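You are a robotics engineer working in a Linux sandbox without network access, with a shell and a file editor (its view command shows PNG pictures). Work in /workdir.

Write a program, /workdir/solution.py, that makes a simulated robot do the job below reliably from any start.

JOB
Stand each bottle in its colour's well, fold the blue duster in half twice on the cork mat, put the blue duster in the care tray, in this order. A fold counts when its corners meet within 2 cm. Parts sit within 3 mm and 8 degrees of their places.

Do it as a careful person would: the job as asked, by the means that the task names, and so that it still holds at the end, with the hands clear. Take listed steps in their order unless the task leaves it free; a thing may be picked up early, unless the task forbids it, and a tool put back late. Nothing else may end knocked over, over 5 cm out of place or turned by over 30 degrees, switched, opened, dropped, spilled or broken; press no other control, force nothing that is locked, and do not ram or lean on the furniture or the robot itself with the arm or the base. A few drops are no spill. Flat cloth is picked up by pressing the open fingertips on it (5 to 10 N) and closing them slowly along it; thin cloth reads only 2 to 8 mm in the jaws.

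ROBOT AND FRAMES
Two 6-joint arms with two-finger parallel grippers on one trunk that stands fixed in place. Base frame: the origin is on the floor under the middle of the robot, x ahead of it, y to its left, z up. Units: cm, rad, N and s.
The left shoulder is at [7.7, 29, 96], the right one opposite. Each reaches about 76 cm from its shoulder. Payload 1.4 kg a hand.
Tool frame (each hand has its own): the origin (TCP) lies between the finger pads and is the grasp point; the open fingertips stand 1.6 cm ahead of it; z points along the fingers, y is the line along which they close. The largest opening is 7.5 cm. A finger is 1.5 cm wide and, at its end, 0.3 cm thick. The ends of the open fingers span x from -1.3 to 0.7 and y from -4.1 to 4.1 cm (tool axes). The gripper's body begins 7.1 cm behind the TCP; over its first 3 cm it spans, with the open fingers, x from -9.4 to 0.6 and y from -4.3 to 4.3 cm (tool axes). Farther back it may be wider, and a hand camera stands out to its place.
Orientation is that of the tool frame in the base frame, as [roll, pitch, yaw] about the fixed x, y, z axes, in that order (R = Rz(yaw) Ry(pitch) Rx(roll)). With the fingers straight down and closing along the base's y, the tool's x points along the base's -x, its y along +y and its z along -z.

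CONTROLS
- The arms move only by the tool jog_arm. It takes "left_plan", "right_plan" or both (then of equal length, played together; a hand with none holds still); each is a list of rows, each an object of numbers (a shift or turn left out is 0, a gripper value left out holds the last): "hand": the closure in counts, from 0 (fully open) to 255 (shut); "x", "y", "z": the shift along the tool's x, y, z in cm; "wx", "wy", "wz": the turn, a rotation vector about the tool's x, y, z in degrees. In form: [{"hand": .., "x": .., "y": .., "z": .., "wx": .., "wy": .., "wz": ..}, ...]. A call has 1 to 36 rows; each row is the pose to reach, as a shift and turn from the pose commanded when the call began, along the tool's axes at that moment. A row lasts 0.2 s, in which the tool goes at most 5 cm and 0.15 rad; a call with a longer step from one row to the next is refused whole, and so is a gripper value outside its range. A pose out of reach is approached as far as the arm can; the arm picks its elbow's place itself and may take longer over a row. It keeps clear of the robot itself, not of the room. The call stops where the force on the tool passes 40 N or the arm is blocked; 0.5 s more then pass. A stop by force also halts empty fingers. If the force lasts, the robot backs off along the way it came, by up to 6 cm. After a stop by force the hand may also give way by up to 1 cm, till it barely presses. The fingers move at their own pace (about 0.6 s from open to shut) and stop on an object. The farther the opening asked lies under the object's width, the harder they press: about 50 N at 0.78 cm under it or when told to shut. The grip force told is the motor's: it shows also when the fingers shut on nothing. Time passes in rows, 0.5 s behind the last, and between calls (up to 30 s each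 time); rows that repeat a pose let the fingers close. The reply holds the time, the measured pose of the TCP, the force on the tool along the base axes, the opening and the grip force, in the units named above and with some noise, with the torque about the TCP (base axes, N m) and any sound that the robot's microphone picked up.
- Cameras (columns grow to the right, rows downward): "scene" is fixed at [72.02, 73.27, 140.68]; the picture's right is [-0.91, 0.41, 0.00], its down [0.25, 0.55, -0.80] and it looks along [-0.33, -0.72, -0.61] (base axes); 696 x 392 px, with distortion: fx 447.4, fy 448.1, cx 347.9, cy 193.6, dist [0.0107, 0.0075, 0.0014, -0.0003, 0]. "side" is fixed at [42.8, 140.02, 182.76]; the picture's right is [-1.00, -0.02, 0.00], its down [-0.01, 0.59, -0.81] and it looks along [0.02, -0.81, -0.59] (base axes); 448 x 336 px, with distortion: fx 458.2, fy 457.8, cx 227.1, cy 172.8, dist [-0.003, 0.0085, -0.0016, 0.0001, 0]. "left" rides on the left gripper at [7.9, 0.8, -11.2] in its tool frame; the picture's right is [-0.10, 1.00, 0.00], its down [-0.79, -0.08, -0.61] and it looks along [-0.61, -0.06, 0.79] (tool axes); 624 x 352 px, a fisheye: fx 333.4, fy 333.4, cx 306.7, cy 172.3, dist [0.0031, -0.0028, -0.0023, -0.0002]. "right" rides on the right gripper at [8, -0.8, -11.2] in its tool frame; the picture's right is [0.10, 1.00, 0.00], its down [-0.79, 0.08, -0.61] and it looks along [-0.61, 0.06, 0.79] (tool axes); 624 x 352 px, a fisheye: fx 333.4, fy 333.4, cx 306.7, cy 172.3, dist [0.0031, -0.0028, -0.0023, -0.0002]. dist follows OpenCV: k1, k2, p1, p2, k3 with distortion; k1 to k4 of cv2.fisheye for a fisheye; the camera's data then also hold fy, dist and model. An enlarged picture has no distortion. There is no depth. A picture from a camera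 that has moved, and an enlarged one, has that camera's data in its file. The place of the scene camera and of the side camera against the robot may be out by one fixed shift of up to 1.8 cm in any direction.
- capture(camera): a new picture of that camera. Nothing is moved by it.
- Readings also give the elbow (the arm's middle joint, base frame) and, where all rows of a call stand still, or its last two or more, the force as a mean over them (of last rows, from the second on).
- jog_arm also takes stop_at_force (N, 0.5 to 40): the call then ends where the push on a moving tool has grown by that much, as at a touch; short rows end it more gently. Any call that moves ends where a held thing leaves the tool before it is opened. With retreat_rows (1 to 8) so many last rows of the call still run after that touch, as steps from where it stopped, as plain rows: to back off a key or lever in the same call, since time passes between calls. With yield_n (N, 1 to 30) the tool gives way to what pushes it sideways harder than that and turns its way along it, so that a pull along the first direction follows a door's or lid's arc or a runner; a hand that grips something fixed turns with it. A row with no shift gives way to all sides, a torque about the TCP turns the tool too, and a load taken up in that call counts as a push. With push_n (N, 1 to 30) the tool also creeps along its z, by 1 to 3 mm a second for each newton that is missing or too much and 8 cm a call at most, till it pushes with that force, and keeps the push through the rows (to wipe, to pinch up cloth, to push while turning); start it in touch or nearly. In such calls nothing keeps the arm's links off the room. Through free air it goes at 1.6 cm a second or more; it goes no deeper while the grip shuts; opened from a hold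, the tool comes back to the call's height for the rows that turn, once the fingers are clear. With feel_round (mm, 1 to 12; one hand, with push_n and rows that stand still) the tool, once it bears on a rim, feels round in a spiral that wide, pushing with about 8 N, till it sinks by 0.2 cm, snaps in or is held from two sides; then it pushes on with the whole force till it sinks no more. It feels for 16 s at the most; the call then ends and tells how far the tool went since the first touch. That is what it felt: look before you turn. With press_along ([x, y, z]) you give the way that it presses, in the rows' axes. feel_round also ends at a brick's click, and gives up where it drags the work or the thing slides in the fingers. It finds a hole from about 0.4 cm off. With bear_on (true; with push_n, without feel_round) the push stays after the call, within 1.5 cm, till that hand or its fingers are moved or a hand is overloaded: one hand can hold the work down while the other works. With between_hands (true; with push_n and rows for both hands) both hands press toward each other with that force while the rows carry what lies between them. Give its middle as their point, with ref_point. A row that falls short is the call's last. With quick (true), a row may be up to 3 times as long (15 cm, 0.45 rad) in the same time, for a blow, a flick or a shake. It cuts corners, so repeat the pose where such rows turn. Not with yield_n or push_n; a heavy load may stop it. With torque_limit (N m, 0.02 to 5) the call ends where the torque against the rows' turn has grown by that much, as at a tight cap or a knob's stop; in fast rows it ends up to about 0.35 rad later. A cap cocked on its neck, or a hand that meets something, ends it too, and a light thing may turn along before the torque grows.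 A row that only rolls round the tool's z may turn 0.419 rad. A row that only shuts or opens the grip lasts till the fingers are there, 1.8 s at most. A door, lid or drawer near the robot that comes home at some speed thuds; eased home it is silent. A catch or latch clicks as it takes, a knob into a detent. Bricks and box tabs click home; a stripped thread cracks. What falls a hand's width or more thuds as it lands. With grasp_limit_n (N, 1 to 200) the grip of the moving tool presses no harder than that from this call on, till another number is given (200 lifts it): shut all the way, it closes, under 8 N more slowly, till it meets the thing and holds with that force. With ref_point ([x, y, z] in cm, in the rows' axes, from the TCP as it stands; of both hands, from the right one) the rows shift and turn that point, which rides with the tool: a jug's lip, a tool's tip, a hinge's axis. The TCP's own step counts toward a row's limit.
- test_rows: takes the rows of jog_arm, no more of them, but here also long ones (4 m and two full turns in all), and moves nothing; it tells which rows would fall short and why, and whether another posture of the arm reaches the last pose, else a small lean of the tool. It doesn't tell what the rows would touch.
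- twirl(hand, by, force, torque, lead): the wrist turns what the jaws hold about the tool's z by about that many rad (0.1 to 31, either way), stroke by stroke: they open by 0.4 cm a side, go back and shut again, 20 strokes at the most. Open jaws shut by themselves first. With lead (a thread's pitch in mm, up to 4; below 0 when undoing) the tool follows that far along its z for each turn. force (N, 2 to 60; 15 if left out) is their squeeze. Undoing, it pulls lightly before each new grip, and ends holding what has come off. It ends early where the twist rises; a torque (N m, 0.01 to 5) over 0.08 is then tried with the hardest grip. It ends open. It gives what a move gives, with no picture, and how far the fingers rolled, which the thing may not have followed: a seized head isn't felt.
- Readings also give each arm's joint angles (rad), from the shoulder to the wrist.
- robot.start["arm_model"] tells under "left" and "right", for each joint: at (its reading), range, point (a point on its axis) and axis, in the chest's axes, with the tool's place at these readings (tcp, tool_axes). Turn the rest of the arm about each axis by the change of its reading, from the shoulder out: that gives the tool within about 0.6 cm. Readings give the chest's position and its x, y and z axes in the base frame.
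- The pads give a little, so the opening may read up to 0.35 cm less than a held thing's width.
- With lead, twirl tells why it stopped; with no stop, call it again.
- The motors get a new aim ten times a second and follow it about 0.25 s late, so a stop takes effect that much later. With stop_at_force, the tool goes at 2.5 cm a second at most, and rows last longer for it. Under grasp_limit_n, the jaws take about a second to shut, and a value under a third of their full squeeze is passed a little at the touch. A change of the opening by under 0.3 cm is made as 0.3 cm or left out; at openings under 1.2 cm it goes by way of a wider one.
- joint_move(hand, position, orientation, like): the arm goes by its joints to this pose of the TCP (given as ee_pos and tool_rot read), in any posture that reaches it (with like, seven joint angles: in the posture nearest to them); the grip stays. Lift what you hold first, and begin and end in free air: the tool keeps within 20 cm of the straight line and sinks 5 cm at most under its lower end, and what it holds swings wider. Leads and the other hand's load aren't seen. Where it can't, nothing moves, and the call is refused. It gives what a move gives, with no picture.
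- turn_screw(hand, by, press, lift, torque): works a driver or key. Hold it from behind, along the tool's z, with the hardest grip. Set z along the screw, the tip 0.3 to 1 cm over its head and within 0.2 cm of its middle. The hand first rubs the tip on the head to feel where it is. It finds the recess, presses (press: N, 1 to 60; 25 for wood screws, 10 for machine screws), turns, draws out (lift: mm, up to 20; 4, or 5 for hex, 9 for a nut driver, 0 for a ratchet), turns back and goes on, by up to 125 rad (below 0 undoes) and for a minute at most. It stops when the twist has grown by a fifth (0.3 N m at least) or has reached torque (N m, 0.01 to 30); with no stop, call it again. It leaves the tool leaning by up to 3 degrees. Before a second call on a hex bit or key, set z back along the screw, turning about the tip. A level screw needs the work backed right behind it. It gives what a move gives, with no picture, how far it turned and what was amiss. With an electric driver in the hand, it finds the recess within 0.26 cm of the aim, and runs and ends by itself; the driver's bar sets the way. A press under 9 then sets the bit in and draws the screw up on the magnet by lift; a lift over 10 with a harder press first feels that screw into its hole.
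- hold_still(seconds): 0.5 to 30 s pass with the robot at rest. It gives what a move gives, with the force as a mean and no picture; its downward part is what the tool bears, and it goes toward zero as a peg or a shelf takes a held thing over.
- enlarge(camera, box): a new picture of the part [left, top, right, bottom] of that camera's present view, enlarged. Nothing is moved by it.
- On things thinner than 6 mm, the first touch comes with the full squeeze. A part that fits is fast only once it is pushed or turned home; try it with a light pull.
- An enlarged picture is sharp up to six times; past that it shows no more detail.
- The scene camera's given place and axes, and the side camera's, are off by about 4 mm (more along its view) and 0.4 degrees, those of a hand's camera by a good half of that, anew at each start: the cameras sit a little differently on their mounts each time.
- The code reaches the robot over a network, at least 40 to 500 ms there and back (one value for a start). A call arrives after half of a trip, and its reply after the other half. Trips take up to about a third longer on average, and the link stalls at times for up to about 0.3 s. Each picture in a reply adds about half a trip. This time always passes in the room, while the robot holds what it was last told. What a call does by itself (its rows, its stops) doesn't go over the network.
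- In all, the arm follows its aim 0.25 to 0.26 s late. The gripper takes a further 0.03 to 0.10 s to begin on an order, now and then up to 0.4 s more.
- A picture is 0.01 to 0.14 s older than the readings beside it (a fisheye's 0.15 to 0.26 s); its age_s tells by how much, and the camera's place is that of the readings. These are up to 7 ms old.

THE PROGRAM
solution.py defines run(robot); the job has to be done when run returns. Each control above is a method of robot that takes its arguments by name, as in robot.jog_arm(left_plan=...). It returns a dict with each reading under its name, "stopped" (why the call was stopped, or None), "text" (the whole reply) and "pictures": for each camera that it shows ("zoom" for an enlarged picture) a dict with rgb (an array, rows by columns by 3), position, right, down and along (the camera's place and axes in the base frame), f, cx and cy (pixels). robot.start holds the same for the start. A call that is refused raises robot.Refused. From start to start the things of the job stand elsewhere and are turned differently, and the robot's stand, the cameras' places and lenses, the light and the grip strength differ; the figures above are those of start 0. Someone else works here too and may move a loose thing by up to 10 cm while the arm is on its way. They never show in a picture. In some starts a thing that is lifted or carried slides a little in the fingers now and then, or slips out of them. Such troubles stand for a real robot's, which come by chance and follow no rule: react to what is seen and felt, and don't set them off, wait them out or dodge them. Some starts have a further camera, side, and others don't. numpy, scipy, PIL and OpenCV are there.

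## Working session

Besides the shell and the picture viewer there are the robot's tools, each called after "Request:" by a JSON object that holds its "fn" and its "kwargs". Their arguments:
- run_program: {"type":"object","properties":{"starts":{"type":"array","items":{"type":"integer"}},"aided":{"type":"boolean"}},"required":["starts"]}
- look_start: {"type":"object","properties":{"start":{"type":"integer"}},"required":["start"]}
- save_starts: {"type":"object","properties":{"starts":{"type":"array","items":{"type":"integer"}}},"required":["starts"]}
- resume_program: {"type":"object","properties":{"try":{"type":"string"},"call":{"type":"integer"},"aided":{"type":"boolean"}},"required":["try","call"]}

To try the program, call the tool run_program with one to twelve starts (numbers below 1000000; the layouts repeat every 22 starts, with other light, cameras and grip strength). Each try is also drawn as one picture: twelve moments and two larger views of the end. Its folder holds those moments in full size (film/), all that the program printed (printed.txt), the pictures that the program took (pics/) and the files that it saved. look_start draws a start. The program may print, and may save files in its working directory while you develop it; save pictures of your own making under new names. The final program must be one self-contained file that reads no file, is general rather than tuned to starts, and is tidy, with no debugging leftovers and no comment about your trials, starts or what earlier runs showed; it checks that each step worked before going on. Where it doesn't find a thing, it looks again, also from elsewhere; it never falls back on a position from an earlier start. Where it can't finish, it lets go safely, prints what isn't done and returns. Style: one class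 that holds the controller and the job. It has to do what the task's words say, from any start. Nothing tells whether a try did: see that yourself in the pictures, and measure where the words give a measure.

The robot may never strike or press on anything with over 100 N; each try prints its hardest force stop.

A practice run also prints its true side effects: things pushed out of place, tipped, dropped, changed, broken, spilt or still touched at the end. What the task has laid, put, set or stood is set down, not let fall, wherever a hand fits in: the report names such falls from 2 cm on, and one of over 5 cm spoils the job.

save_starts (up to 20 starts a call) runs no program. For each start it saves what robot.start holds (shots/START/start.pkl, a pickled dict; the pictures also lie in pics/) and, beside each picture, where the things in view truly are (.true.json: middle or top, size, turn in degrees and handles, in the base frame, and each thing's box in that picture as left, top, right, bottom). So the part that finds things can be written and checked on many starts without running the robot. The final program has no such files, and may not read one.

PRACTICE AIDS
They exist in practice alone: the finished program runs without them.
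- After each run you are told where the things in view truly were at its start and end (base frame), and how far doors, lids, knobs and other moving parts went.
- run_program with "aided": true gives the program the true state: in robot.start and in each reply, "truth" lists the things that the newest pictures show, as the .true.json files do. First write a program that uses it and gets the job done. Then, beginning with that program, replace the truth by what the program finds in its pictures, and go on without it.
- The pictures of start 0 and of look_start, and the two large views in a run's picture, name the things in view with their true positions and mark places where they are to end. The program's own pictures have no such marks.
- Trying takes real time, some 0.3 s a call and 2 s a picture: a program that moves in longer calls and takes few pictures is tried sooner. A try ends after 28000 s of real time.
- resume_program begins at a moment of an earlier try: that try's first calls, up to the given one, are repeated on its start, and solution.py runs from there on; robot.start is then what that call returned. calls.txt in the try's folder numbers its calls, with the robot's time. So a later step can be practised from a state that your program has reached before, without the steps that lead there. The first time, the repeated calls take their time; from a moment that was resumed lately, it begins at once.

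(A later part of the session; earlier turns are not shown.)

```bash
cd /workdir; sed -n 1,520p dev/job.py
```

```text
"""Stand three bottles in their wells, fold the duster twice on the cork mat, put it in the tray.

Lengths are in cm and angles in rad unless a name says otherwise. All places are in a world
frame that is tied to the cork mat: its edges locate the fixed cameras and calibrate both arms.
"""
import contextlib
import itertools
import time
from types import SimpleNamespace

import cv2
import numpy as np
from scipy import ndimage
from scipy.optimize import least_squares
from scipy.spatial.transform import Rotation

HANDS = ("left", "right")
SIDES = {"left": 1, "right": -1}
OTHER = {"left": "right", "right": "left"}
UP = np.array([0.0, 0.0, 1.0])
AHEAD = np.array([1.0, 0.0])
DOWN = np.diag([-1.0, 1.0, -1.0])
SQUARE = np.array([[-0.5, -0.5], [0.5, -0.5], [0.5, 0.5], [-0.5, 0.5]])

# The gripper.
FULL_OPENING = 7.5
FINGERTIP = np.array([0.2, 0.0, 1.6])
STEADYING_TIME = 0.35  # s: a hand camera's picture is older than the readings
# Balls (x, y, z, radius in tool axes) that hold the hand behind its fingers, camera included.
HAND_BALLS = np.array([
    [-2, -2.2, -8.6, 2.7], [-2, 2.2, -8.6, 2.7], [-7, -2.2, -8.6, 2.7], [-7, 2.2, -8.6, 2.7],
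    [-4.4, 0, -12.5, 3.8], [-4.4, 0, -17, 4.2], [-9, 0, -17, 3.8],
    [1.5, 0, -12, 1.1], [3.5, 0, -12, 1.1], [5.5, 0, -12, 1.1], [8.2, 0, -11.7, 2.0]])
# The same for one finger, with y counted from its pad.
FINGER_BALLS = np.array([[0, 0.2, 0.9, 0.7], [-0.8, 0.4, -1, 1.1], [-1.8, 0.7, -3.2, 1.6],
                         [-2.5, 1.0, -5.6, 2.1], [-6, 1.0, -5.8, 2.0]])

# Balls at the corners by which the arms meet each other: in the axes of the tool, of the wrist's
# last and first link, and of the forearm.
TOOL_CORNERS = np.array([[-0.8, 3.6, 0.5, 0.5], [0, 5.3, -2.5, 0.5], [-1.4, 6.4, -8.8, 0.1],
                         [-5.1, 7.0, -6.2, 0.4], [-9.6, 5.8, -6.3, 0.5], [-9.2, 1.9, -9.9, 0.3],
                         [0, 1.4, -9.4, 0.4]])
ARM_CORNERS = (
    np.r_[TOOL_CORNERS, TOOL_CORNERS * [1, -1, 1, 1],
          [[-4.4, 0, -11.4, 1.7], [-4.7, 0, -15.9, 3], [1.4, 0, -12.3, 0.6], [5, 0, -12.8, 0.4],
           [9, 0, -12.2, 0.9]]],
    np.array([[-1.2, 0, -1.4, 2.9]]),
    np.array([[-7.1, 0, 0.5, 3.1], [-6.8, 0, -2.3, 3], [1.2, 0, -1.4, 2.5]]),
    np.array([[0.2, 0, 0.6, 4.8], [-0.4, 0, -3.5, 3.8], [-0.4, 0, -8.7, 2.5], [-0.9, 0, -13.8, 2.7],
              [0, 0, -19.7, 4], [0, 2.2, -24, 5], [0, -2.2, -24, 5]]))

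# How far out from a shoulder and how far up a hand camera meets the shelf and the arm's column.
SHELF_CORNER, COLUMN_CORNER = (12.0, -7.0), (8.0, 9.0)

HANDS_APART = 2.5
SPARE_MARGINS = np.array([0.1] * 6 + [0.15, 0.2, 0.2, 0.25])
WRIST_GIVE = 0.001  # rad for each N cm on the wrist's pitch joint

# Sizes of the things of the job.
MAT_SIDE, MAT_THICKNESS, WALL_FROM_MAT_MIDDLE = 42.0, 0.3, 66.0
COLOURS = ("red", "yellow", "green")
BOTTLE_RADIUS, BOTTLE_HEIGHT, LABEL_SPAN = 1.78, 10.8, (2.5, 7.5)
CAP_RADIUS, CAP_SPAN, CAP_MIDDLE = 1.04, (8.95, 10.75), 9.85
RING_RADII = 2.07, 2.8
TRAY_SIZE, TRAY_HEIGHT, TRAY_FLOOR = np.array([29.6, 23.6]), 3.0, 0.6
BED_SIDE, WELLS_FROM_TRAY_MIDDLE, WELLS_FROM_TRAY_BED = 22.0, 11.6, 14.6

# How a bottle is handled: height of the grip on it, opening of the fingers, their force in N,
# the hand's distance for a last look, and the lift that clears the tray's rim.
BOTTLE_GRASP_HEIGHT, BOTTLE_OPENING, BOTTLE_GRIP, STAND_OFF, CARRY_HEIGHT = 5.8, 6.0, 40, 8.5, 4.0
FLATTEST_HOLD, LONGEST_SLIDE, SWING_HEIGHT = 0.8, 1.5, 13.0

# The duster's side, open and folded, and the cells of its map.
DUSTER_SIDE, HALF_SIDE, SIZE_TOLERANCE, MAP_STEP = 29.7, 14.7, 1.2, 0.2
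# The push in N for a pinch, the pull in N that makes the duster taut and what the arms then give,
# and the height at which a standing ridge is taken.
PINCH_FORCE, TAUT_FORCE, TAUT_STRETCH, NIP_HEIGHT = 7, 6, 0.7, 1.1

# Ways of the fingertips that draw the duster over the mat: distances ahead and heights.
DRAW_BY_EDGE = (-6, 27), (2, 21.5), (14, 10), (21, 4.5), (25, 3)
DRAW_BY_DIAGONAL = (-5, 21), (3, 16), (12, 7), (18, 3)
DRAW_BY_CORNER = (-3, 35), (6, 30), (18, 19), (25, 10)
DRAW_BACK = (31.5, 33), (31.5, 28.5), (24.5, 21.5), (13.5, 10.5), (6, 4.5), (1.5, 2.6)
DRAW_BY_CREASE = (21, 16), (19, 13), (11, 11), (6, 7), (2.5, 4), (0, 2.5)
DRAW_EVEN = (10, 3), (6, 4), (0, 2.4)
# The way into the tray: distances ahead and to the left of its bed's middle, and heights.
DRAW_INTO_TRAY = (1.5, 14, 7), (2, 6, 6.5), (1, -1, 5), (-1.8, -4.8, 3.6), (-5, -6.9, 2.6)

# The untidiness up to which the folded duster counts as neat, the time in s after which twice as
# much will do, and the time in s at which the job is given up.
NEAT, PATIENCE, LONGEST_JOB = 0.8, 1800, 4200

# Spread of an arm's errors: joint offsets, sag of three joints, base shift, base turn,
# shift and turn of the hand camera on its mount.
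ARM_SPREAD = np.r_[[0.035] * 6, [0.01] * 3, [2.0] * 3, [0.015] * 3, [0.2] * 3, [0.005] * 3]
CAMERA_SPREAD = np.r_[[1.0] * 3, [0.007] * 3]


class Unfinished(Exception):
    """A step of the job could not be done."""


# ---------------------------------------------------------------- geometry

def norm(v):
    return np.linalg.norm(v, axis=-1)


def unit(v):
    v = np.asarray(v, float)
    return v / (norm(v)[..., None] + 1e-12)


def turn(vector):
    """Rotation matrix of a rotation vector."""
    return cv2.Rodrigues(np.asarray(vector, float))[0]


def turn_vector(matrix):
    return Rotation.from_matrix(matrix).as_rotvec()


def wrap(angle, period=2 * np.pi):
    return (angle + period / 2) % period - period / 2


def bearing(v):
    return np.arctan2(v[1], v[0])


def direction(angle):
    return np.array([np.cos(angle), np.sin(angle)])


def across(v):
    """A plane vector turned a quarter to the left."""
    return np.stack([-v[..., 1], v[..., 0]], -1)


def at_height(xy, z):
    xy = np.asarray(xy, float)[..., :2]
    return np.concatenate([xy, np.broadcast_to(z, xy.shape[:-1])[..., None]], -1)


def rectangle(centre, yaw, size):
    """Corners of a rectangle in the plane, counter-clockwise."""
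    return centre[:2] + (SQUARE * size) @ turn(UP * yaw)[:2, :2].T


def tool_axes(heading, tilt, roll=0.0):
    """Fingers leaning by `tilt` from straight down toward `heading`, rolled about themselves."""
    return turn(UP * heading) @ turn([0, -tilt, 0]) @ DOWN @ turn(UP * roll)


def stance_axes(stance):
    """Tool axes of a stance: the lean of the fingers along x and y, and the way the hand faces."""
    return turn([stance[1], -stance[0], 0]) @ turn(UP * stance[2]) @ DOWN


def stance_of(axes):
    lean = unit(axes[:2, 2]) * np.arccos(np.clip(-axes[2, 2], -1, 1))
    return np.r_[lean, bearing(turn([-lean[1], lean[0], 0]) @ -axes[:, 0])]


def upright(facing, lean=0.0):
    """The stance with both fingertips level that faces this way and leans that way too."""
    return np.r_[lean * direction(facing), facing]


def gaps_between(first, second):
    """For each ball of one body, its least gap to the balls of another."""
    return (norm(first[0][:, None] - second[0]) - second[1]).min(1) - first[1]


def make_row(shift=(0, 0, 0), spin=(0, 0, 0), opening=None):
    row = dict(zip(("x", "y", "z", "wx", "wy", "wz"), np.r_[shift, np.degrees(spin)].tolist()))
    if opening is not None:
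        row["hand"] = int(round(255 * (1 - opening / FULL_OPENING)))
    return row


# ---------------------------------------------------------------- kinematics

def arm_geometry(model, chest):
    """Link lengths and joint conventions of an arm, from the robot's own model."""
    used = [0, 1, 3, 4, 5, 6]
    point, axis = np.array(model["point"])[used] + chest, unit(np.array(model["axis"])[used])
    tcp, axes = np.array(model["tcp"]) + chest, np.array(model["tool_axes"]).T
    wrist = point[4] + axis[4] * ((point[5] - point[4]) @ axis[4])
    arm = SimpleNamespace(
        point=point, axis=axis, tcp=tcp, axes=Rotation.from_matrix(axes).as_matrix(),
        at=np.array(model["at"])[used], range=np.array(model["range"])[used],
        base=at_height(point[0], point[1, 2]), shoulder=norm(point[1, :2] - point[0, :2]),
        links=norm(np.diff([*point[1:4], wrist], axis=0)), hand=axes.T @ (tcp - wrist))
    arm.sign = np.sign([axis[0, 2], 1, 1, 1, axis[4] @ np.cross(axes[:, 2], axis[1]),
                        axis[5] @ axes[:, 2]])
    arm.zero = arm.at - arm.sign * link_angles(arm, tcp, axes)[0]
    return arm


def link_angles(arm, position, axes):
    """Closed-form angles of the six links for a tool pose, and the reach that is left."""
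    upper, fore, last = arm.links
    wrist = position - axes @ arm.hand - arm.base
    heading = bearing(wrist)
    cos, sin = np.cos(heading), np.sin(heading)
    x, z = (np.array([[cos, sin, 0], [-sin, cos, 0], [0, 0, 1]]) @ axes).T[::2]
    pitch = np.arctan2(z[0], z[2]) % (2 * np.pi)
    out = np.hypot(*wrist[:2]) - arm.shoulder - last * np.sin(pitch)
    rise = wrist[2] - last * np.cos(pitch)
    span = np.hypot(out, rise)
    elbow = np.arccos(np.clip((span ** 2 - upper ** 2 - fore ** 2) / (2 * upper * fore), -1, 1))
    shoulder = np.arctan2(out, rise) - np.arctan2(fore * np.sin(elbow),
                                                  upper + fore * np.cos(elbow))
    roll = np.arctan2(-x[1], (x[0] * z[2] - x[2] * z[0]))
    angles = [heading, shoulder, elbow, pitch - shoulder - elbow,
              np.arcsin(np.clip(z[1], -1, 1)), -roll]
    return np.array(angles), upper + fore - span


def inverse(arm, position, axes):
    """Joint readings for a tool pose, and how far they stay from each limit (below 0: beyond)."""
    angles, reach = link_angles(arm, position, axes)
    joints = arm.zero + arm.sign * angles
    return joints, np.append(np.minimum(joints - arm.range[:, 0], arm.range[:, 1] - joints), reach / 8)


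def forward(arm, joints):
    """Tool position and axes for joint readings, and a point on each joint's axis."""
    axes, shift, points = np.eye(3), np.zeros(3), []
    for point, axis, angle in zip(arm.point, arm.axis, joints - arm.at):
        points.append(axes @ point + shift)
        axes = axes @ turn(axis * angle)
        shift = points[-1] - axes @ point
    return axes @ arm.tcp + shift, axes @ arm.axes, np.array(points)


def arm_corners(arm, position, axes):
    """Centres and radii of the balls by which an arm meets the other one."""
    angles, wrist = link_angles(arm, position, axes)[0], position - axes @ arm.hand
    forearm = turn(UP * angles[0]) @ turn([0, angles[1] + angles[2], 0])
    pitched = forearm @ turn([0, angles[3], 0])
    frames = ((position, axes), (wrist, pitched @ turn([-angles[4], 0, 0])), (wrist, pitched),
              (wrist - arm.links[2] * pitched[:, 2], forearm))
    return (np.concatenate([origin + balls[:, :3] @ turned.T
                            for (origin, turned), balls in zip(frames, ARM_CORNERS)]),
            np.concatenate(ARM_CORNERS)[:, 3])


def true_pose(arm, error, position, axes):
    """Where the tool really is when it reads this pose."""
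    joints = inverse(arm, position, axes)[0]
    read_position, read_axes, points = forward(arm, joints)
    lever = (points[4, :2] - points[1:4, :2]) @ unit(points[4, :2] - arm.base[:2])
    sag = np.r_[0, error[6:9] * lever / [40, 25, 7], 0, 0]
    bent_position, bent_axes, _ = forward(arm, joints + error[:6] + sag)
    lean = turn(error[12:15])
    position = bent_position + position - read_position
    return (arm.base + error[9:12] + lean @ (position - arm.base),
            lean @ bent_axes @ read_axes.T @ axes)


def read_pose(arm, error, position, axes):
    """The pose that the tool reads when it really is at this one."""
    guess = position, axes
    for _ in range(3):
        real = true_pose(arm, error, *guess)
        guess = guess[0] + position - real[0], axes @ real[1].T @ guess[1]
    return guess


# ---------------------------------------------------------------- pictures

def project(view, points):
    """Pixels of world points; those behind the camera come out far off the picture."""
    local = (np.asarray(points, float) - view.position) @ view.axes
    k = view.dist
    if view.fisheye:
        radius = norm(local[..., :2]) + 1e-9
        angle = np.arctan2(radius, local[..., 2])
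        flat = local[..., :2] * (angle * np.polyval([*k[3::-1], 1], angle ** 2) / radius)[..., None]
    else:
        x, y = np.moveaxis(local[..., :2] / np.maximum(local[..., 2:], 1e-3), -1, 0).clip(-3, 3)
        square = x * x + y * y
        gain = np.polyval([k[4], k[1], k[0], 1], square)
        flat = np.stack([x * gain + 2 * k[2] * x * y + k[3] * (square + 2 * x * x),
                         y * gain + 2 * k[3] * x * y + k[2] * (square + 2 * y * y)], -1)
    return np.where(local[..., 2:] > 0.1, flat * view.focal + view.centre, -1e4)


def sight_lines(view, pixels):
    """Unit rays through pixels, in the camera's own axes."""
    flat = ((np.asarray(pixels, float) - view.centre) / view.focal).reshape(-1, 1, 2)
    undistort = cv2.fisheye.undistortPoints if view.fisheye else cv2.undistortPoints
    return unit(at_height(undistort(flat, np.eye(3), view.dist)[:, 0], 1.0))


def back_project(view, pixels, z):
    """World points at height z that are seen at these pixels."""
    rays = sight_lines(view, pixels) @ view.axes.T
    return view.position + rays * ((z - view.position[2]) / rays[:, 2])[:, None]


def sample(image, pixels):
    """Values of a float picture at a grid of pixels; NaN outside it."""
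    return cv2.remap(image, pixels.astype(np.float32), None, cv2.INTER_LINEAR,
                     borderMode=cv2.BORDER_CONSTANT, borderValue=(np.nan,) * 3)


def plane_grid(centre, half, step):
    """World x, y of the cells of a square map; the column is x and the row is y."""
    ticks = np.arange(-half, half + step / 2, step)
    return np.stack(np.meshgrid(ticks, ticks), -1) + centre[:2]


def warmth(rgb):
    """High for cork, about zero for the bench, and well below zero for the duster."""
    return (rgb[..., 0] - rgb[..., 2]) / (rgb.sum(-1) + 12)


def shows_colour(rgb, colour):
    """Which values of a white-balanced picture have this colour."""
    rgb = np.nan_to_num(rgb)
    top = rgb.max(-1) + 4
    redder, greener = (rgb[..., 0] - rgb[..., 1]) / top, (rgb[..., 1] - rgb[..., 2]) / top
    if colour == "red":
        return (redder - greener > 0.33) & (top > 35)
    if colour == "yellow":
        return (greener > 0.35) & (redder > 0.05) & (redder < greener - 0.1) & (top > 60)
    return (redder < -0.15) & (greener > 0.15) & (top > 30)


def bottle_rim(view, foot, axis):
    """Points on the outline of a bottle's foot, label and cap in a picture, and points inside."""
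    offset = view.position - foot
    toward = unit(offset - axis * (offset @ axis))
    side = np.cross(axis, toward)
    rim, inside = [], []
    for radius, (low, high) in ((BOTTLE_RADIUS - 0.02, (0.1, LABEL_SPAN[0])),
                                (BOTTLE_RADIUS, LABEL_SPAN), (CAP_RADIUS, CAP_SPAN)):
        def surface(angle, z):
            return foot + z * axis + radius * (np.cos(angle) * toward + np.sin(angle) * side)

        top_shows = radius == CAP_RADIUS and offset @ axis > high
        for angle in np.linspace(-0.9, 0.9, 7):
            for point, inward in ((surface(angle, low), axis),
                                  (surface(angle + np.pi * top_shows, high), -axis)):
                rim.append(point)
                inside.append(point + 0.1 * inward)
        grazing = np.arccos(min(radius / (offset @ toward), 1))
        for sign, z in itertools.product((-1, 1), np.arange(low + 0.3, high, 0.4)):
            rim.append(surface(sign * grazing, z))
            inside.append(rim[-1] - 0.1 * sign * side)
    return np.array(rim), np.array(inside)


def match_bottle(colour, views, feet, axis):
    """Among a grid of feet, the one where a bottle with this axis matches the pictures best, and
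    its score in each of them (up to 1)."""
    scores = []
    for view in views:
        has, offset = shows_colour(view.rgb, colour).astype(np.float32), view.position - feet
        toward = unit(offset - (offset @ axis)[..., None] * axis) * BOTTLE_RADIUS
        side = np.cross(axis, toward)

        def share(*offsets):
            return np.nan_to_num(np.mean([sample(has, project(view, feet + offset)) for offset in offsets], 0))

        label = share(*(0.75 * toward + 0.65 * k * side + z * axis for k in (-1, 1) for z in (3.0, 5.0, 6.9)))
        cap = share(*(0.35 * k * side + z * axis for k in (-1, 1) for z in (9.3, 10.6)))
        blank = share(toward + 1.5 * axis, toward + 8.0 * axis,
                      *(k * side + z * axis for k, z in ((1.4, 4), (-1.4, 4), (1, 10.5), (-1, 10.5))))
        scores.append(np.maximum(0.7 * label + 0.3 * cap - blank, 0))
    best = cv2.GaussianBlur(sum(scores), (0, 0), 1).argmax()
    return feet.reshape(-1, 3)[best], np.array([score.flat[best] for score in scores])


def ring_rim(view, centre, axis):
    """Points on both rims of a well's ring, and points inside its colour."""
    spokes = at_height(direction(np.arange(0, 2 * np.pi, 0.13)).T, 0)
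    inner, outer = RING_RADII
    return (centre + np.r_[inner * spokes, outer * spokes],
            centre + np.r_[(inner + 0.1) * spokes, (outer - 0.1) * spokes])


def blank_out(view, points):
    """Mark the part of a picture that lies between these points as unknown."""
    pixels = project(view, points.reshape(-1, 3))
    pixels = pixels[pixels[:, 0] > -1e3]
    if len(pixels) > 2:
        cv2.fillConvexPoly(view.rgb, cv2.convexHull(pixels.round().astype(np.int32)), (np.nan,) * 3)


def fit_rims(colour, views, rims, origin, axis, spread):
    """Fit a bottle or a ring to pictures; `spread` is the doubt in x, y, z and its lean.

    Returns its origin, its axis and the share of its rims that fits."""
    def placed(x):
        spin, pivot = turn(x[3:] * spread[3]), BOTTLE_GRASP_HEIGHT * axis
        return origin + x[:3] * spread[:3] + pivot - spin @ pivot, spin

    def misfit(x):
        base, spin = placed(x)
        return np.concatenate([x] + [
            np.arcsinh(((project(view, base + rim @ spin.T) - pixels) * inward).sum(1) / 0.7)
            for view, rim, pixels, inward in seen])

    x = np.zeros(6)
    for reach, sought in ((0.9, colour), (0.5, colour), (0.4, None), (0.25, None), (0.15, None)):
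        base, spin = placed(x)
        seen, count = [], 0
        for view in views:
            rim, inside = rims(view, base, spin @ axis)
            pixels_per_cm = view.focal[0] / norm(view.position - rim.mean(0))
            found, pixels, inward = rim_edges(view, sought, rim, inside,
                                              max(2.0, reach * pixels_per_cm))
            seen.append((view, (rim[found] - base) @ spin, pixels[found], inward[found]))
            count += len(rim)
        fit = least_squares(misfit, x, max_nfev=15)
        x = fit.x
    base, spin = placed(x)
    return base, spin @ axis, (abs(fit.fun[6:]) < 1.5).sum() / count


def rim_edges(view, colour, rim, inside, reach):
    """Edges near rim points, of a colour or else of any kind: which were found, the pixels and
    the ways along which they were sought."""
    pixels = project(view, rim)
    inward = unit(project(view, inside) - pixels)
    steps = np.arange(-reach - 2, reach + 2.1, 0.5)
    strips = sum(sample(view.rgb, (pixels + k * across(inward))[:, None]
                        + steps[:, None] * inward[:, None]) for k in (-1, 0, 1)) / 3
    contrast = np.nan_to_num(norm(strips[:, 6:-2] ** 0.5 - strips[:, 2:-6] ** 0.5))
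    if colour:
        has = shows_colour(strips, colour)
        contrast *= has[:, 8:] & ~has[:, :-8]
    best = (contrast * np.exp(-(steps[4:-4] / reach) ** 2 / 2)).argmax(1)
    peak = contrast[np.arange(len(rim)), best]
    weight = np.maximum(contrast - 0.7 * peak[:, None], 0)
    weight *= abs(steps[4:-4] - steps[4:-4][best, None]) < 2.1
    shift = weight @ steps[4:-4] / (weight.sum(1) + 1e-9)
    return peak > 1.0, pixels + shift[:, None] * inward, inward


def mat_edge_rays(view, corners, reach):
    """Rays to the mat's rim, sought within `reach` pixels of where it is expected.

    Returns the rays in the camera's axes and, for each, the two ends of its edge."""
    image = cv2.GaussianBlur(view.rgb, (0, 0), 0.8)
    steps = np.arange(-reach - 5, reach + 5.1, 0.5)
    found, ends = [], []
    for side in range(4):
        first, second = corners[side], corners[(side + 1) % 4]
        inward = at_height(across(unit(second - first)), 0)
        points = first + np.linspace(0.03, 0.97, 36)[:, None] * (second - first)
        pixels = project(view, points)
        normal = across(unit(project(view, points + 0.1 * unit(second - first)) - pixels))
        normal *= np.sign(((project(view, points + 0.1 * inward) - pixels) * normal).sum(1))[:, None]
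        strips = np.nan_to_num(sample(image, pixels[:, None] + steps[:, None] * normal[:, None]))
        warm, light = warmth(strips), strips.sum(-1)
        outer, inner = np.s_[:, :-14], np.s_[:, 14:]
        ratio = light[outer] / (light[inner] + 1)
        plausible = ((light[inner] > 100) & (ratio > 0.6) & (ratio < 1.7)
                     & (abs(warm[outer]) < 0.13) & (warm[inner] > 0.1) & (warm[inner] < 0.4))
        rise = (warm[inner] - warm[outer]) * plausible
        for row, best in enumerate(rise.argmax(1)):
            if rise[row, best] > 0.11 and 3 <= best < rise.shape[1] - 3:
                window = np.s_[best - 3:best + 18]
                slope = np.diff(warm[row, window])
                slope = np.maximum(slope - 0.2 * slope.max(), 0)
                shift = slope @ (steps[window][1:] - 0.25) / slope.sum()
                found.append(pixels[row] + shift * normal[row])
                flank_shows = (view.position - first) @ inward < 0
                ends.append(np.array([first, second]) - UP * MAT_THICKNESS * flank_shows / 2)
    if len(found) < 12:
        return None
    return sight_lines(view, found), np.array(ends)


def edge_misfit(position, axes, rays, ends):
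    """How far rays pass from their edges, in thousandths of a rad."""
    planes = unit(np.cross(ends[:, 0] - position, ends[:, 1] - position))
    return 1000 * ((rays @ axes.T) * planes).sum(1)


# ---------------------------------------------------------------- the duster's outline

def make_map(grid, mask, unseen):
    """The duster seen from above: its area, its outline, the tips of that, the box round it, and
    how far the outline stays behind each corner of the box."""
    depth = MAP_STEP * ndimage.gaussian_filter(
        ndimage.distance_transform_edt(mask) - ndimage.distance_transform_edt(~mask), 1)

    def depth_at(points):
        cells = np.moveaxis((points - grid[0, 0])[..., ::-1] / MAP_STEP, -1, 0)
        return ndimage.map_coordinates(depth, cells.reshape(2, -1), order=1,
                                       mode="nearest").reshape(cells.shape[1:])

    contour = max(cv2.findContours(mask.astype(np.uint8), cv2.RETR_EXTERNAL,
                                   cv2.CHAIN_APPROX_NONE)[0], key=len)
    outline = grid[0, 0] + MAP_STEP * contour[::-1, 0]
    ahead, behind = (np.roll(outline, steps, 0) - outline for steps in (-11, 11))
    angles = np.arctan2((across(ahead) * behind).sum(1), (ahead * behind).sum(1)) % (2 * np.pi)
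    angles = ndimage.gaussian_filter1d(angles, 1.5, mode="wrap")
    sharpest = angles == ndimage.minimum_filter1d(angles, 21, mode="wrap")
    hidden = unseen & (abs(depth + 0.7) < 0.25)
    cut_off = ndimage.uniform_filter(1.0 * hidden, 15)[contour[::-1, 0, 1], contour[::-1, 0, 0]] > 0.06
    area = mask.sum() * MAP_STEP ** 2
    box = box_round(outline, area)
    return SimpleNamespace(
        grid=grid, mask=mask, depth_at=depth_at, outline=outline, angles=angles, area=area, box=box,
        tips=np.flatnonzero(sharpest & (angles < 2.6) & ~cut_off), middle=grid[mask].mean(0),
        hidden=hidden.sum() * MAP_STEP ** 2 / 0.5,
        shortfalls={shares: ((outline - box.at(*shares)) @ inward_from(box, shares)).min()
                    for shares in ((1, 1), (1, 0), (0, 1), (0, 0))})


def box_round(outline, area):
    """The rectangle round an outline: its sides' ways and lengths, how well it is filled, and a
    function that gives its points by their shares of the way ahead and to the left."""
```

```bash
cd /workdir; sed -n 520,980p dev/job.py
```

```text
    function that gives its points by their shares of the way ahead and to the left."""
    angle = wrap(np.radians(cv2.minAreaRect(outline.astype(np.float32))[2]), np.pi / 2)
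    ways = np.array([direction(angle), across(direction(angle))])
    low, high = np.percentile(outline @ ways.T, [8, 92], axis=0)
    return SimpleNamespace(ahead=ways[0], left=ways[1], size=high - low, filled=area / np.prod(high - low),
                           at=lambda *shares: (low + shares * (high - low)) @ ways)


def inward_from(box, shares):
    """The way in from a corner of a box."""
    return unit((0.5 - np.array(shares)) @ np.array([box.ahead, box.left]))


def has_size(box, size, filled):
    return box.filled > filled and (abs(box.size - size) < SIZE_TOLERANCE).all()


def untidiness(duster):
    """How far the twice folded duster's outline is from a square with one sharp free corner.
    Layers that lie askew notch that corner, widen the box and leave a part of it empty."""
    return max(duster.shortfalls[1, 1], 25 * (1 - duster.box.filled), abs(duster.box.size - HALF_SIDE).max() - 0.6)


def scoop(rim, inward, bite, width, facing=None, step=0.0, end=0.0):
    """A pinch at the rim: one finger holds the cloth down, the other comes from the bare mat.

    For several layers that one is kept lower by `step`. With an `end` wider than `width` it
    strokes outward instead."""
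    return SimpleNamespace(anchor=rim + bite * inward, inward=inward, width=width, end=end, facing=facing,
                           slide=1.0, step=step, push=PINCH_FORCE - (step > 0), sight=5, lean=np.zeros(2))


def ridge(place, along, width, lean=0.0):
    """A pinch in which both fingers slide, and push up a ridge between them. The hand may `lean`
    along it."""
    return SimpleNamespace(anchor=place, inward=across(along), width=width, end=0.0, facing=bearing(along),
                           slide=0.0, step=0.0, push=PINCH_FORCE, sight=17, lean=lean * along)


def spot_at_tip(duster, tip, bite):
    """A pinch along the middle of a tip of the outline."""
    point = duster.outline[tip]
    inward = unit(duster.grid[duster.mask & (norm(duster.grid - point) < 5)].mean(0) - point)
    return scoop(point, inward, bite, bite + 1.2)


def tips_by(duster, cost):
    """The tips of the outline, in the order of a cost of their places and of their bluntness."""
    costs = cost(duster.outline[duster.tips]) + 4 * np.maximum(duster.angles[duster.tips] - 1.8, 0)
    return [tip for tip_cost, tip in sorted(zip(costs, duster.tips)) if tip_cost < costs.min() + 6]
class CareKitJob:
    """The controller of both arms and the job that they do."""

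    def __init__(self, robot):
        self.robot = robot
        self.state = robot.start
        chest = np.array(self.state["chest position"])
        self.arms = {h: arm_geometry(self.state["arm_model"][h], chest) for h in HANDS}
        self.errors = {h: np.zeros(len(ARM_SPREAD)) for h in HANDS}
        self.edges_seen = {h: [] for h in HANDS}
        self.fixed = [name for name in robot.start["pictures"] if name not in HANDS]
        self.errors.update({name: np.zeros(6) for name in self.fixed})
        self.gains = {name: np.ones(3, np.float32) for name in self.errors}
        self.views = {name: self.make_view(name, picture)
                      for name, picture in robot.start["pictures"].items()}
        self.mounts = {h: (self.views[h].given[0] - self.reading(h)[0]) @ self.reading(h)[1] for h in HANDS}
        self.mat = self.mat_yaw = self.bench = self.duster_place = None
        self.bottles, self.wells, self.seated, self.tray = {}, {}, set(), None
        self.dropped, self.lying, self.grip, self.missed_holds = set(), {}, None, []
        self.holds_corner, self.missed_at = False, np.zeros(2)
        self.nudges, self.strip_nudge = dict.fromkeys(HANDS, 0.0), 0.0

    # ------------------------------------------------------------ cameras and calibration

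    def make_view(self, name, picture):
        axes = np.array([picture[key] for key in ("right", "down", "along")], float).T
        view = SimpleNamespace(
            name=name, rgb=picture["rgb"] * self.gains[name],
            given=(np.array(picture["position"], float), Rotation.from_matrix(axes).as_matrix()),
            focal=np.array([picture["f"], picture.get("fy", picture["f"])]),
            centre=np.array([picture["cx"], picture["cy"]]),
            dist=np.array(picture.get("dist", np.zeros(5)), float),
            fisheye=picture.get("model") == "fisheye",
            tool=self.reading(name) if name in HANDS else None)
        return self.locate(view)

    def camera_pose(self, view, error):
        position, axes = view.given
        if view.tool is None:
            return position + error[:3], turn(error[3:]) @ axes
        real = true_pose(self.arms[view.name], error, *view.tool)
        mount = view.tool[1].T
        return (real[0] + real[1] @ (mount @ (position - view.tool[0]) + error[15:18]),
                real[1] @ turn(error[18:]) @ mount @ axes)

    def locate(self, view):
        view.position, view.axes = self.camera_pose(view, self.errors[view.name])
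        return view

    def mat_corners(self):
        return at_height(rectangle(self.mat, self.mat_yaw, MAT_SIDE), self.mat[2])

    def find_mat(self):
        """Search the fixed cameras' pictures for a cork square, then fit it and them exactly."""
        step, chest = 0.6, np.array(self.state["chest position"])
        grid = plane_grid(chest + [50, 0, 0], 66, step)
        cells = plane_grid(np.zeros(2), 0.62 * MAT_SIDE, step)
        best = -np.inf
        for z in chest[2] - np.arange(10, 36, 1.5):
            warm = sum(np.nan_to_num(np.clip(sample(
                warmth(self.views[name].rgb), project(self.views[name], at_height(grid, z))),
                0.02, 0.2) - 0.11) for name in self.fixed).astype(np.float32)
            for yaw in np.radians(np.arange(-12, 13, 3)):
                depth = MAT_SIDE / 2 - abs(cells @ turn(UP * yaw)[:2, :2]).max(-1)
                template = np.sign(depth) * (abs(depth) < 2.5)
                score = cv2.filter2D(warm, -1, template.astype(np.float32))
                if score.max() > best:
                    best = score.max()
                    self.mat = at_height(grid.reshape(-1, 2)[score.argmax()], z)
                    self.mat_yaw = yaw
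        for reach in (14, 6, 3):
            self.fit_mat(reach)
        self.bench, self.duster_place = self.mat[2] - MAT_THICKNESS, self.mat[:2]

    def balance(self, view):
        """Set a camera's colour gains so that the bench round the mat comes out mid grey."""
        corners = rectangle(self.mat, self.mat_yaw, MAT_SIDE + 4)
        band = np.linspace(corners, np.roll(corners, 1, 0), 40)
        values = np.nan_to_num(sample(view.rgb, project(view, at_height(band, self.bench))))
        values = values[(abs(warmth(values)) < 0.13) & (values.sum(-1) > 150)]
        if len(values) > 10:
            gain = (125 / np.median(values, 0)).astype(np.float32)
            self.gains[view.name] *= gain
            view.rgb *= gain

    def look(self, name):
        """A new picture. One from a hand is taken once the arm has stopped swinging, and also
        refines that arm's calibration."""
        for _ in range(5):
            time.sleep(STEADYING_TIME * (name in HANDS))
            view = self.make_view(name, self.robot.capture(camera=name)["pictures"][name])
            if name not in HANDS:
                break
            if norm(view.tool[0] + view.tool[1] @ self.mounts[name] - view.given[0]) < 0.15:
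                self.calibrate(view)
                break
            self.state = self.robot.hold_still(seconds=0.7)
        self.views[name] = view
        return view

    def look_closer(self, name, points):
        """An enlarged picture that holds these points, as far as the camera sees them."""
        size = self.views[name].rgb.shape[1::-1]
        pixels = project(self.views[name], points).reshape(-1, 2)
        low, high = np.clip([pixels.min(0), pixels.max(0)], 0, size)
        if (high - low).min() < 12:
            return self.look(name)
        reply = self.robot.enlarge(camera=name, box=[int(edge) for edge in (*low, *high)])
        return self.make_view(name, reply["pictures"]["zoom"])

    def fit_mat(self, reach):
        middle, yaw = self.mat, self.mat_yaw
        seen = {name: mat_edge_rays(self.views[name], self.mat_corners(), reach)
                for name in self.fixed}
        seen = {name: edges for name, edges in seen.items() if edges}
        if not seen:
            raise Unfinished("the cork mat was not found")

        def misfit(x):
            parts = [x[4:] / np.tile(CAMERA_SPREAD, len(seen))]
            for error, (name, (rays, ends)) in zip(x[4:].reshape(-1, 6), seen.items()):
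                moved = (ends - middle) @ turn(UP * x[3]).T + middle + x[:3]
                miss = edge_misfit(*self.camera_pose(self.views[name], error), rays, moved)
                parts.append(np.arcsinh(miss / 0.5))
            return np.concatenate(parts)

        start = np.concatenate([np.zeros(4)] + [self.errors[name] for name in seen])
        x = least_squares(misfit, start, x_scale="jac").x
        self.mat, self.mat_yaw = middle + x[:3], yaw + x[3]
        for error, name in zip(x[4:].reshape(-1, 6), seen):
            self.errors[name] = error
            self.locate(self.views[name])

    def calibrate(self, view):
        """Refine an arm's errors by the mat's edges in one more picture of its camera."""
        hand, seen = view.name, self.edges_seen[view.name]

        def misfit(x, pictures):
            error = x * ARM_SPREAD
            return np.concatenate([x] + [
                np.arcsinh(edge_misfit(*self.camera_pose(v, error), *edges)) * 3 / len(edges[0]) ** 0.5
                for v, edges in pictures])

        seen[:] = seen[:4] + seen[4:][-6:]
        for reach in (36, 12, 4) if not seen else (16, 5) if len(seen) < 4 else (6,):
            edges = mat_edge_rays(view, self.mat_corners(), reach)
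            if edges is None:
                return
            fit = least_squares(misfit, self.errors[hand] / ARM_SPREAD,
                                args=(seen + [(view, edges)],), max_nfev=12)
            self.errors[hand] = fit.x * ARM_SPREAD
            self.locate(view)
        seen.append((view, edges))

    # ------------------------------------------------------------ moving

    def reading(self, hand):
        return (np.array(self.state[hand + "_ee_pos"], float),
                Rotation.from_euler("xyz", self.state[hand + "_tool_rot"]).as_matrix())

    def pose(self, hand):
        return true_pose(self.arms[hand], self.errors[hand], *self.reading(hand))

    def opening(self, hand):
        return self.state[hand + "_gripper_width"]

    def jog(self, plans, **options):
        self.state = self.robot.jog_arm(**{h + "_plan": rows for h, rows in plans.items()}, **options)
        return self.state["stopped"] or ("out of reach" if "out of reach" in self.state["text"] else None)

    def move(self, paths, speed=4.0, opening=None, **options):
        """Lead hands in step along straight lines through world poses, `speed` cm a row; they
        start and stop at half of that, to swing less.

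        Returns why the robot stopped early, or None."""
        begin = {hand: self.reading(hand) for hand in paths}
        track = {hand: [begin[hand]] for hand in paths}
        stops = list(zip(*paths.values()))
        for goals in stops:
            legs = {}
            for hand, goal in zip(paths, goals):
                position, axes = read_pose(self.arms[hand], self.errors[hand], *goal)
                start = track[hand][-1]
                legs[hand] = start, position - start[0], turn_vector(start[1].T @ axes)
            count = int(max(max(norm(shift) / speed, norm(spin) / 0.14)
                            for _, shift, spin in legs.values())) + 1
            parts = np.unique([*range(1, count + 1), *[0.5] * (goals is stops[0]),
                               *[count - 0.5] * (goals is stops[-1])]) / count
            for hand, (start, shift, spin) in legs.items():
                track[hand] += [(start[0] + shift * part, start[1] @ turn(spin * part)) for part in parts]
        for first in range(0, len(track[hand]) - 1, 36):
            plans = {}
            for hand, poses in track.items():
                origin, axes = poses[first]
                plans[hand] = [make_row(axes.T @ (p - origin), turn_vector(axes.T @ r), opening)
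                               for p, r in poses[first + 1:first + 37]]
            if stopped := self.jog(plans, **options):
                return stopped
        return None

    def shift(self, hand, by, **options):
        position, axes = self.pose(hand)
        return self.move({hand: [(position + by, axes)]}, **options)

    def settle(self, goals, within=0.12):
        """Work off what the soft joints leave of the way to these poses."""
        for _ in range(4):
            off = {hand: [goal] for hand, goal in goals.items()
                   if norm(self.pose(hand)[0] - goal[0]) > within}
            if not off or self.move(off):
                return

    def set_fingers(self, hands, opening, **options):
        return self.jog({hand: [make_row(opening=opening)] for hand in hands}, **options)

    def margins(self, hand, pose):
        """How far a world pose stays from the arm's limits, its camera from the robot's body,
        and the right arm from the wall at the bench's end."""
        arm, error = self.arms[hand], self.errors[hand]
        real = true_pose(arm, error, *pose)
        position, axes = 2 * pose[0] - real[0], pose[1] @ real[1].T @ pose[1]
        camera = position + axes @ HAND_BALLS[-1, :3] - arm.base
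        shelf = max(camera[0] - SHELF_CORNER[0], camera[2] - SHELF_CORNER[1])
        column = max(norm(camera[:2]) - COLUMN_CORNER[0], camera[2] - COLUMN_CORNER[1])
        wall = 8.0
        if hand == "right":
            centres, radii = arm_corners(arm, *pose)
            wall = (centres[:, 1] - radii).min() - self.mat[1] + WALL_FROM_MAT_MIDDLE
        return np.append(inverse(arm, position, axes)[1], [shelf / 8, column / 8, wall / 8])

    def margin(self, hand, pose):
        return self.margins(hand, pose).min()

    def outward(self, hand, point):
        return bearing(point[:2] - self.arms[hand].base[:2])

    def reachable(self, hand, position, tilt=0.3, roll=0.0, heading=None):
        """The pose at this place whose lean is nearest to `tilt` and well within reach."""
        heading = self.outward(hand, position) if heading is None else heading
        poses = [(np.asarray(position, float), tool_axes(heading, lean, roll))
                 for lean in sorted(np.arange(0, 1.7, 0.06), key=lambda lean: abs(lean - tilt))]
        return max(poses, key=lambda pose: min(self.margin(hand, pose), 0.14))

    def body(self, hand, pose, opening):
        """Centres and radii of balls that hold the fingers, the hand and the forearm."""
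        finger = FINGER_BALLS + [0, opening / 2, 0, 0]
        balls = np.r_[finger, finger * [1, -1, 1, 1], HAND_BALLS]
        arm = self.arms[hand]
        points = forward(arm, inverse(arm, *pose)[0])[2]
        return (np.r_[pose[0] + balls[:, :3] @ pose[1].T, np.linspace(points[3], points[2], 5)],
                np.r_[balls[:, 3], [4.5] * 5])

    def ground(self, place):
        """The point under a place on the tray's floor, the mat or the bench."""
        if abs((place[:2] - self.mat[:2]) @ turn(UP * self.mat_yaw)[:2, :2]).max() < MAT_SIDE / 2:
            return at_height(place, self.mat[2])
        local = abs((place[:2] - self.tray.middle) @ turn(UP * self.tray.yaw)[:2, :2])
        return at_height(place, self.bench + TRAY_FLOOR * (local < TRAY_SIZE / 2).all())

    def past_rim(self, places):
        """How far places are inside the tray's bed (above 0) or outside the tray (below 0)."""
        axes = turn(UP * self.tray.yaw)[:2, :2]
        inside = BED_SIDE / 2 - abs((places[..., :2] - self.tray.bed) @ axes).max(-1)
        outside = abs((places[..., :2] - self.tray.middle) @ axes) - TRAY_SIZE / 2
        return np.maximum(inside, 0) - norm(np.maximum(outside, 0))

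    def clearance(self, centres, radii, ignore=None):
        """Least gap between balls and the bench, the tray and the bottles."""
        gaps = [centres[:, 2] - self.bench]
        if self.tray is not None:
            past = self.past_rim(centres)
            gaps += [np.hypot(past, np.maximum(gaps[0] - TRAY_HEIGHT, 0)), gaps[0] - TRAY_FLOOR * (past > 0)]
        for colour, foot in self.bottles.items():
            if colour != ignore:
                aside, above = norm(centres[:, :2] - foot[:2]), centres[:, 2] - foot[2]
                for radius, top in ((BOTTLE_RADIUS, CAP_SPAN[0]), (CAP_RADIUS, CAP_SPAN[1])):
                    gaps.append(norm(np.maximum(np.c_[aside - radius, above - top], 0)))
        return (np.min(gaps, 0) - radii).min()

    def gaps(self, poses):
        """Gaps between the arms at these poses; a hand without one stays where it is."""
        return gaps_between(*(arm_corners(self.arms[hand], *(poses.get(hand) or self.pose(hand)))
                              for hand in HANDS))

    def stances_for(self, places, wishes, start=None, level=()):
        """Stances near to those wished that put hands' fingertips at each of these sets of points,
        within reach and clear of each other and the room, and what they lack of that.

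        A hand without a point stays where it is. A `level` one has both fingertips equally high."""
        hands = list(places[0])
        still = {hand: self.pose(hand) for hand in HANDS if hand not in hands}

        def misfit(x):
            stances, soft, hard = dict(zip(hands, x.reshape(-1, 3))), [], []
            for hand, stance in stances.items():
                soft += [*(stance - wishes[hand]) * [1, 1, 1 + (hand in level)],
                         20 * (hand in level) * stance_axes(stance)[2, 1]]
            for tips in places:
                poses = {hand: self.tip_pose(tips[hand], stances[hand]) for hand in hands}
                for hand, (position, axes) in poses.items():
                    hard += [*(25 * (SPARE_MARGINS - self.margins(hand, (position, axes)))),
                             1.2 - self.clearance(position + HAND_BALLS[:, :3] @ axes.T, HAND_BALLS[:, 3])]
                hard += list(HANDS_APART - self.gaps(poses | still))
            return np.r_[soft, np.maximum(hard, 0)]

        def descend(x):
            fit = least_squares(lambda change: misfit(x + change), 0 * x, x_scale=0.3, ftol=1e-3, max_nfev=30)
            return fit.cost, x + fit.x, fit.fun

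        guesses = [[start[hand]] if start else
                   [wishes[hand] + np.r_[lean * direction(self.outward(hand, tip)), 0] for lean in (0, 0.7)]
                   for hand, tip in places[0].items()]
        _, best, misfits = min((descend(np.concatenate(guess)) for guess in itertools.product(*guesses)),
                               key=lambda fit: fit[0])
        return dict(zip(hands, best.reshape(-1, 3))), misfits[4 * len(hands):].max()

    @staticmethod
    def tip_pose(tip, stance):
        axes = stance_axes(stance)
        return tip - axes @ FINGERTIP, axes

    def tip(self, hand):
        position, axes = self.pose(hand)
        return position + axes @ FINGERTIP

    def stance(self, hand):
        position, axes = self.pose(hand)
        stance, outward = stance_of(axes), self.outward(hand, position)
        return np.r_[stance[:2], outward + wrap(stance[2] - outward)]

    def lead(self, ways, wishes=None, speed=3.5, **options):
        """Lead fingertips in step along straight lines through points, while the hands turn
        evenly into the stances wished."""
        if not ways:
            return None
        first = {hand: self.stance(hand) for hand in ways}
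        wishes = wishes or {hand: upright(stance[2]) for hand, stance in first.items()}
        points = np.array([[self.tip(hand), *way] for hand, way in ways.items()])
        turns = max(norm(wishes[hand] - first[hand]) for hand in ways)
        lengths = norm(np.diff(points, axis=1)).max(0) + 0.01
        counts = (lengths * max(1 / 7, turns / lengths.sum() / 0.5)).astype(int) + 1
        steps = np.concatenate([np.linspace(points[:, k], points[:, k + 1], count + 1)[1:]
                                for k, count in enumerate(counts)])
        stances, paths = first, {hand: [] for hand in ways}
        changes = {hand: (wishes[hand] - first[hand]) / len(steps) for hand in ways}
        for k, step in enumerate(steps, 1):
            tips = dict(zip(ways, step))
            stances = self.stances_for([tips], {hand: first[hand] + k * changes[hand] for hand in ways},
                                       {hand: stances[hand] + changes[hand] * UP for hand in ways})[0]
            for hand in ways:
                paths[hand].append(self.tip_pose(tips[hand], stances[hand]))
        return self.move(paths, speed=speed, **options)

    def joint_path(self, hand, goal, paces):
        """Poses along a turn of all joints, arched upward as far as the way needs. With `paces`
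        under 1 the arm swings and the wrist rolls early, over 1 late."""
        def room(pose):
            return min(self.clearance(*self.body(hand, pose, 5)), 3 + 8 * self.margins(hand, pose)[-3:].min())

        arm, start = self.arms[hand], self.pose(hand)
        first, last = inverse(arm, *start)[0], inverse(arm, *goal)[0]
        parts = np.linspace(0, 1, 13)[1:-1]
        enough, paths = min(3.0, room(start), room(goal)) - 0.3, []
        for lift in (0, 0.12, 0.25, 0.4, 0.55):
            joints = first + parts[:, None] ** np.r_[paces[0], [1] * 4, paces[1]] * (last - first)
            joints[:, 1] -= lift * np.sin(np.pi * parts) ** 0.5
            path = [forward(arm, angles)[:2] for angles in joints]
            paths.append((min(map(room, path)), path))
            if paths[-1][0] > enough:
                break
        return max(paths, key=lambda option: option[0])[1] + [goal]

    def travel(self, goals, opening=None):
        """Move hands through free air to these poses, past each other."""
        options = []
        for paces in itertools.product((1, 3, 0.4), (1, 0.3, 3)):
            paths = {hand: self.joint_path(hand, goal, paces) for hand, goal in goals.items()}
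            gaps = [self.gaps(dict(zip(paths, poses))).min() for poses in zip(*paths.values())]
            options.append((min(gaps), paces, paths))
            if min(gaps) > min(HANDS_APART, gaps[0], gaps[-1]) - 0.3:
                break
        _, paces, paths = max(options, key=lambda option: option[0])
        length = max(norm(self.pose(h)[0] - goal[0]) + 30 * norm(turn_vector(self.pose(h)[1].T @ goal[1]))
                     for h, goal in goals.items())
        every = 2 if length > 60 or paces != (1, 1) else 3 if length > 20 else 6
        return self.move({hand: path[every - 1::every] for hand, path in paths.items()},
                         speed=4.8, opening=opening)

    def lookout(self, hand, heading, out=22.0, height=23.0):
        """A pose near the shoulder from which the hand's camera overlooks the bench."""
        place = self.arms[hand].base[:2] + out * direction(heading)
        place[1] = max(place[1], self.mat[1] - WALL_FROM_MAT_MIDDLE + 12)
        return self.reachable(hand, at_height(place, self.bench + height), 0.0)

    def park(self, *hands, heading=0.1):
        self.travel({hand: self.lookout(hand, heading) for hand in hands}, FULL_OPENING)

    def get_bearings(self):
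        """Find the mat and calibrate the cameras and the arms by it."""
        self.find_mat()
        for hand in HANDS:
            self.calibrate(self.views[hand])
        for view in self.views.values():
            self.balance(view)
        toward = {hand: self.outward(hand, self.mat) for hand in HANDS}
        for left, right in (((toward["left"] - 0.2, 33, 17), (toward["right"] - 0.25, 36, 21)),
                            ((toward["left"] + 0.3, 22, 23), (toward["right"] - 0.5, 22, 23))):
            self.travel({"left": self.lookout("left", *left), "right": self.lookout("right", *right)})
            for hand in HANDS:
                self.look(hand)
```

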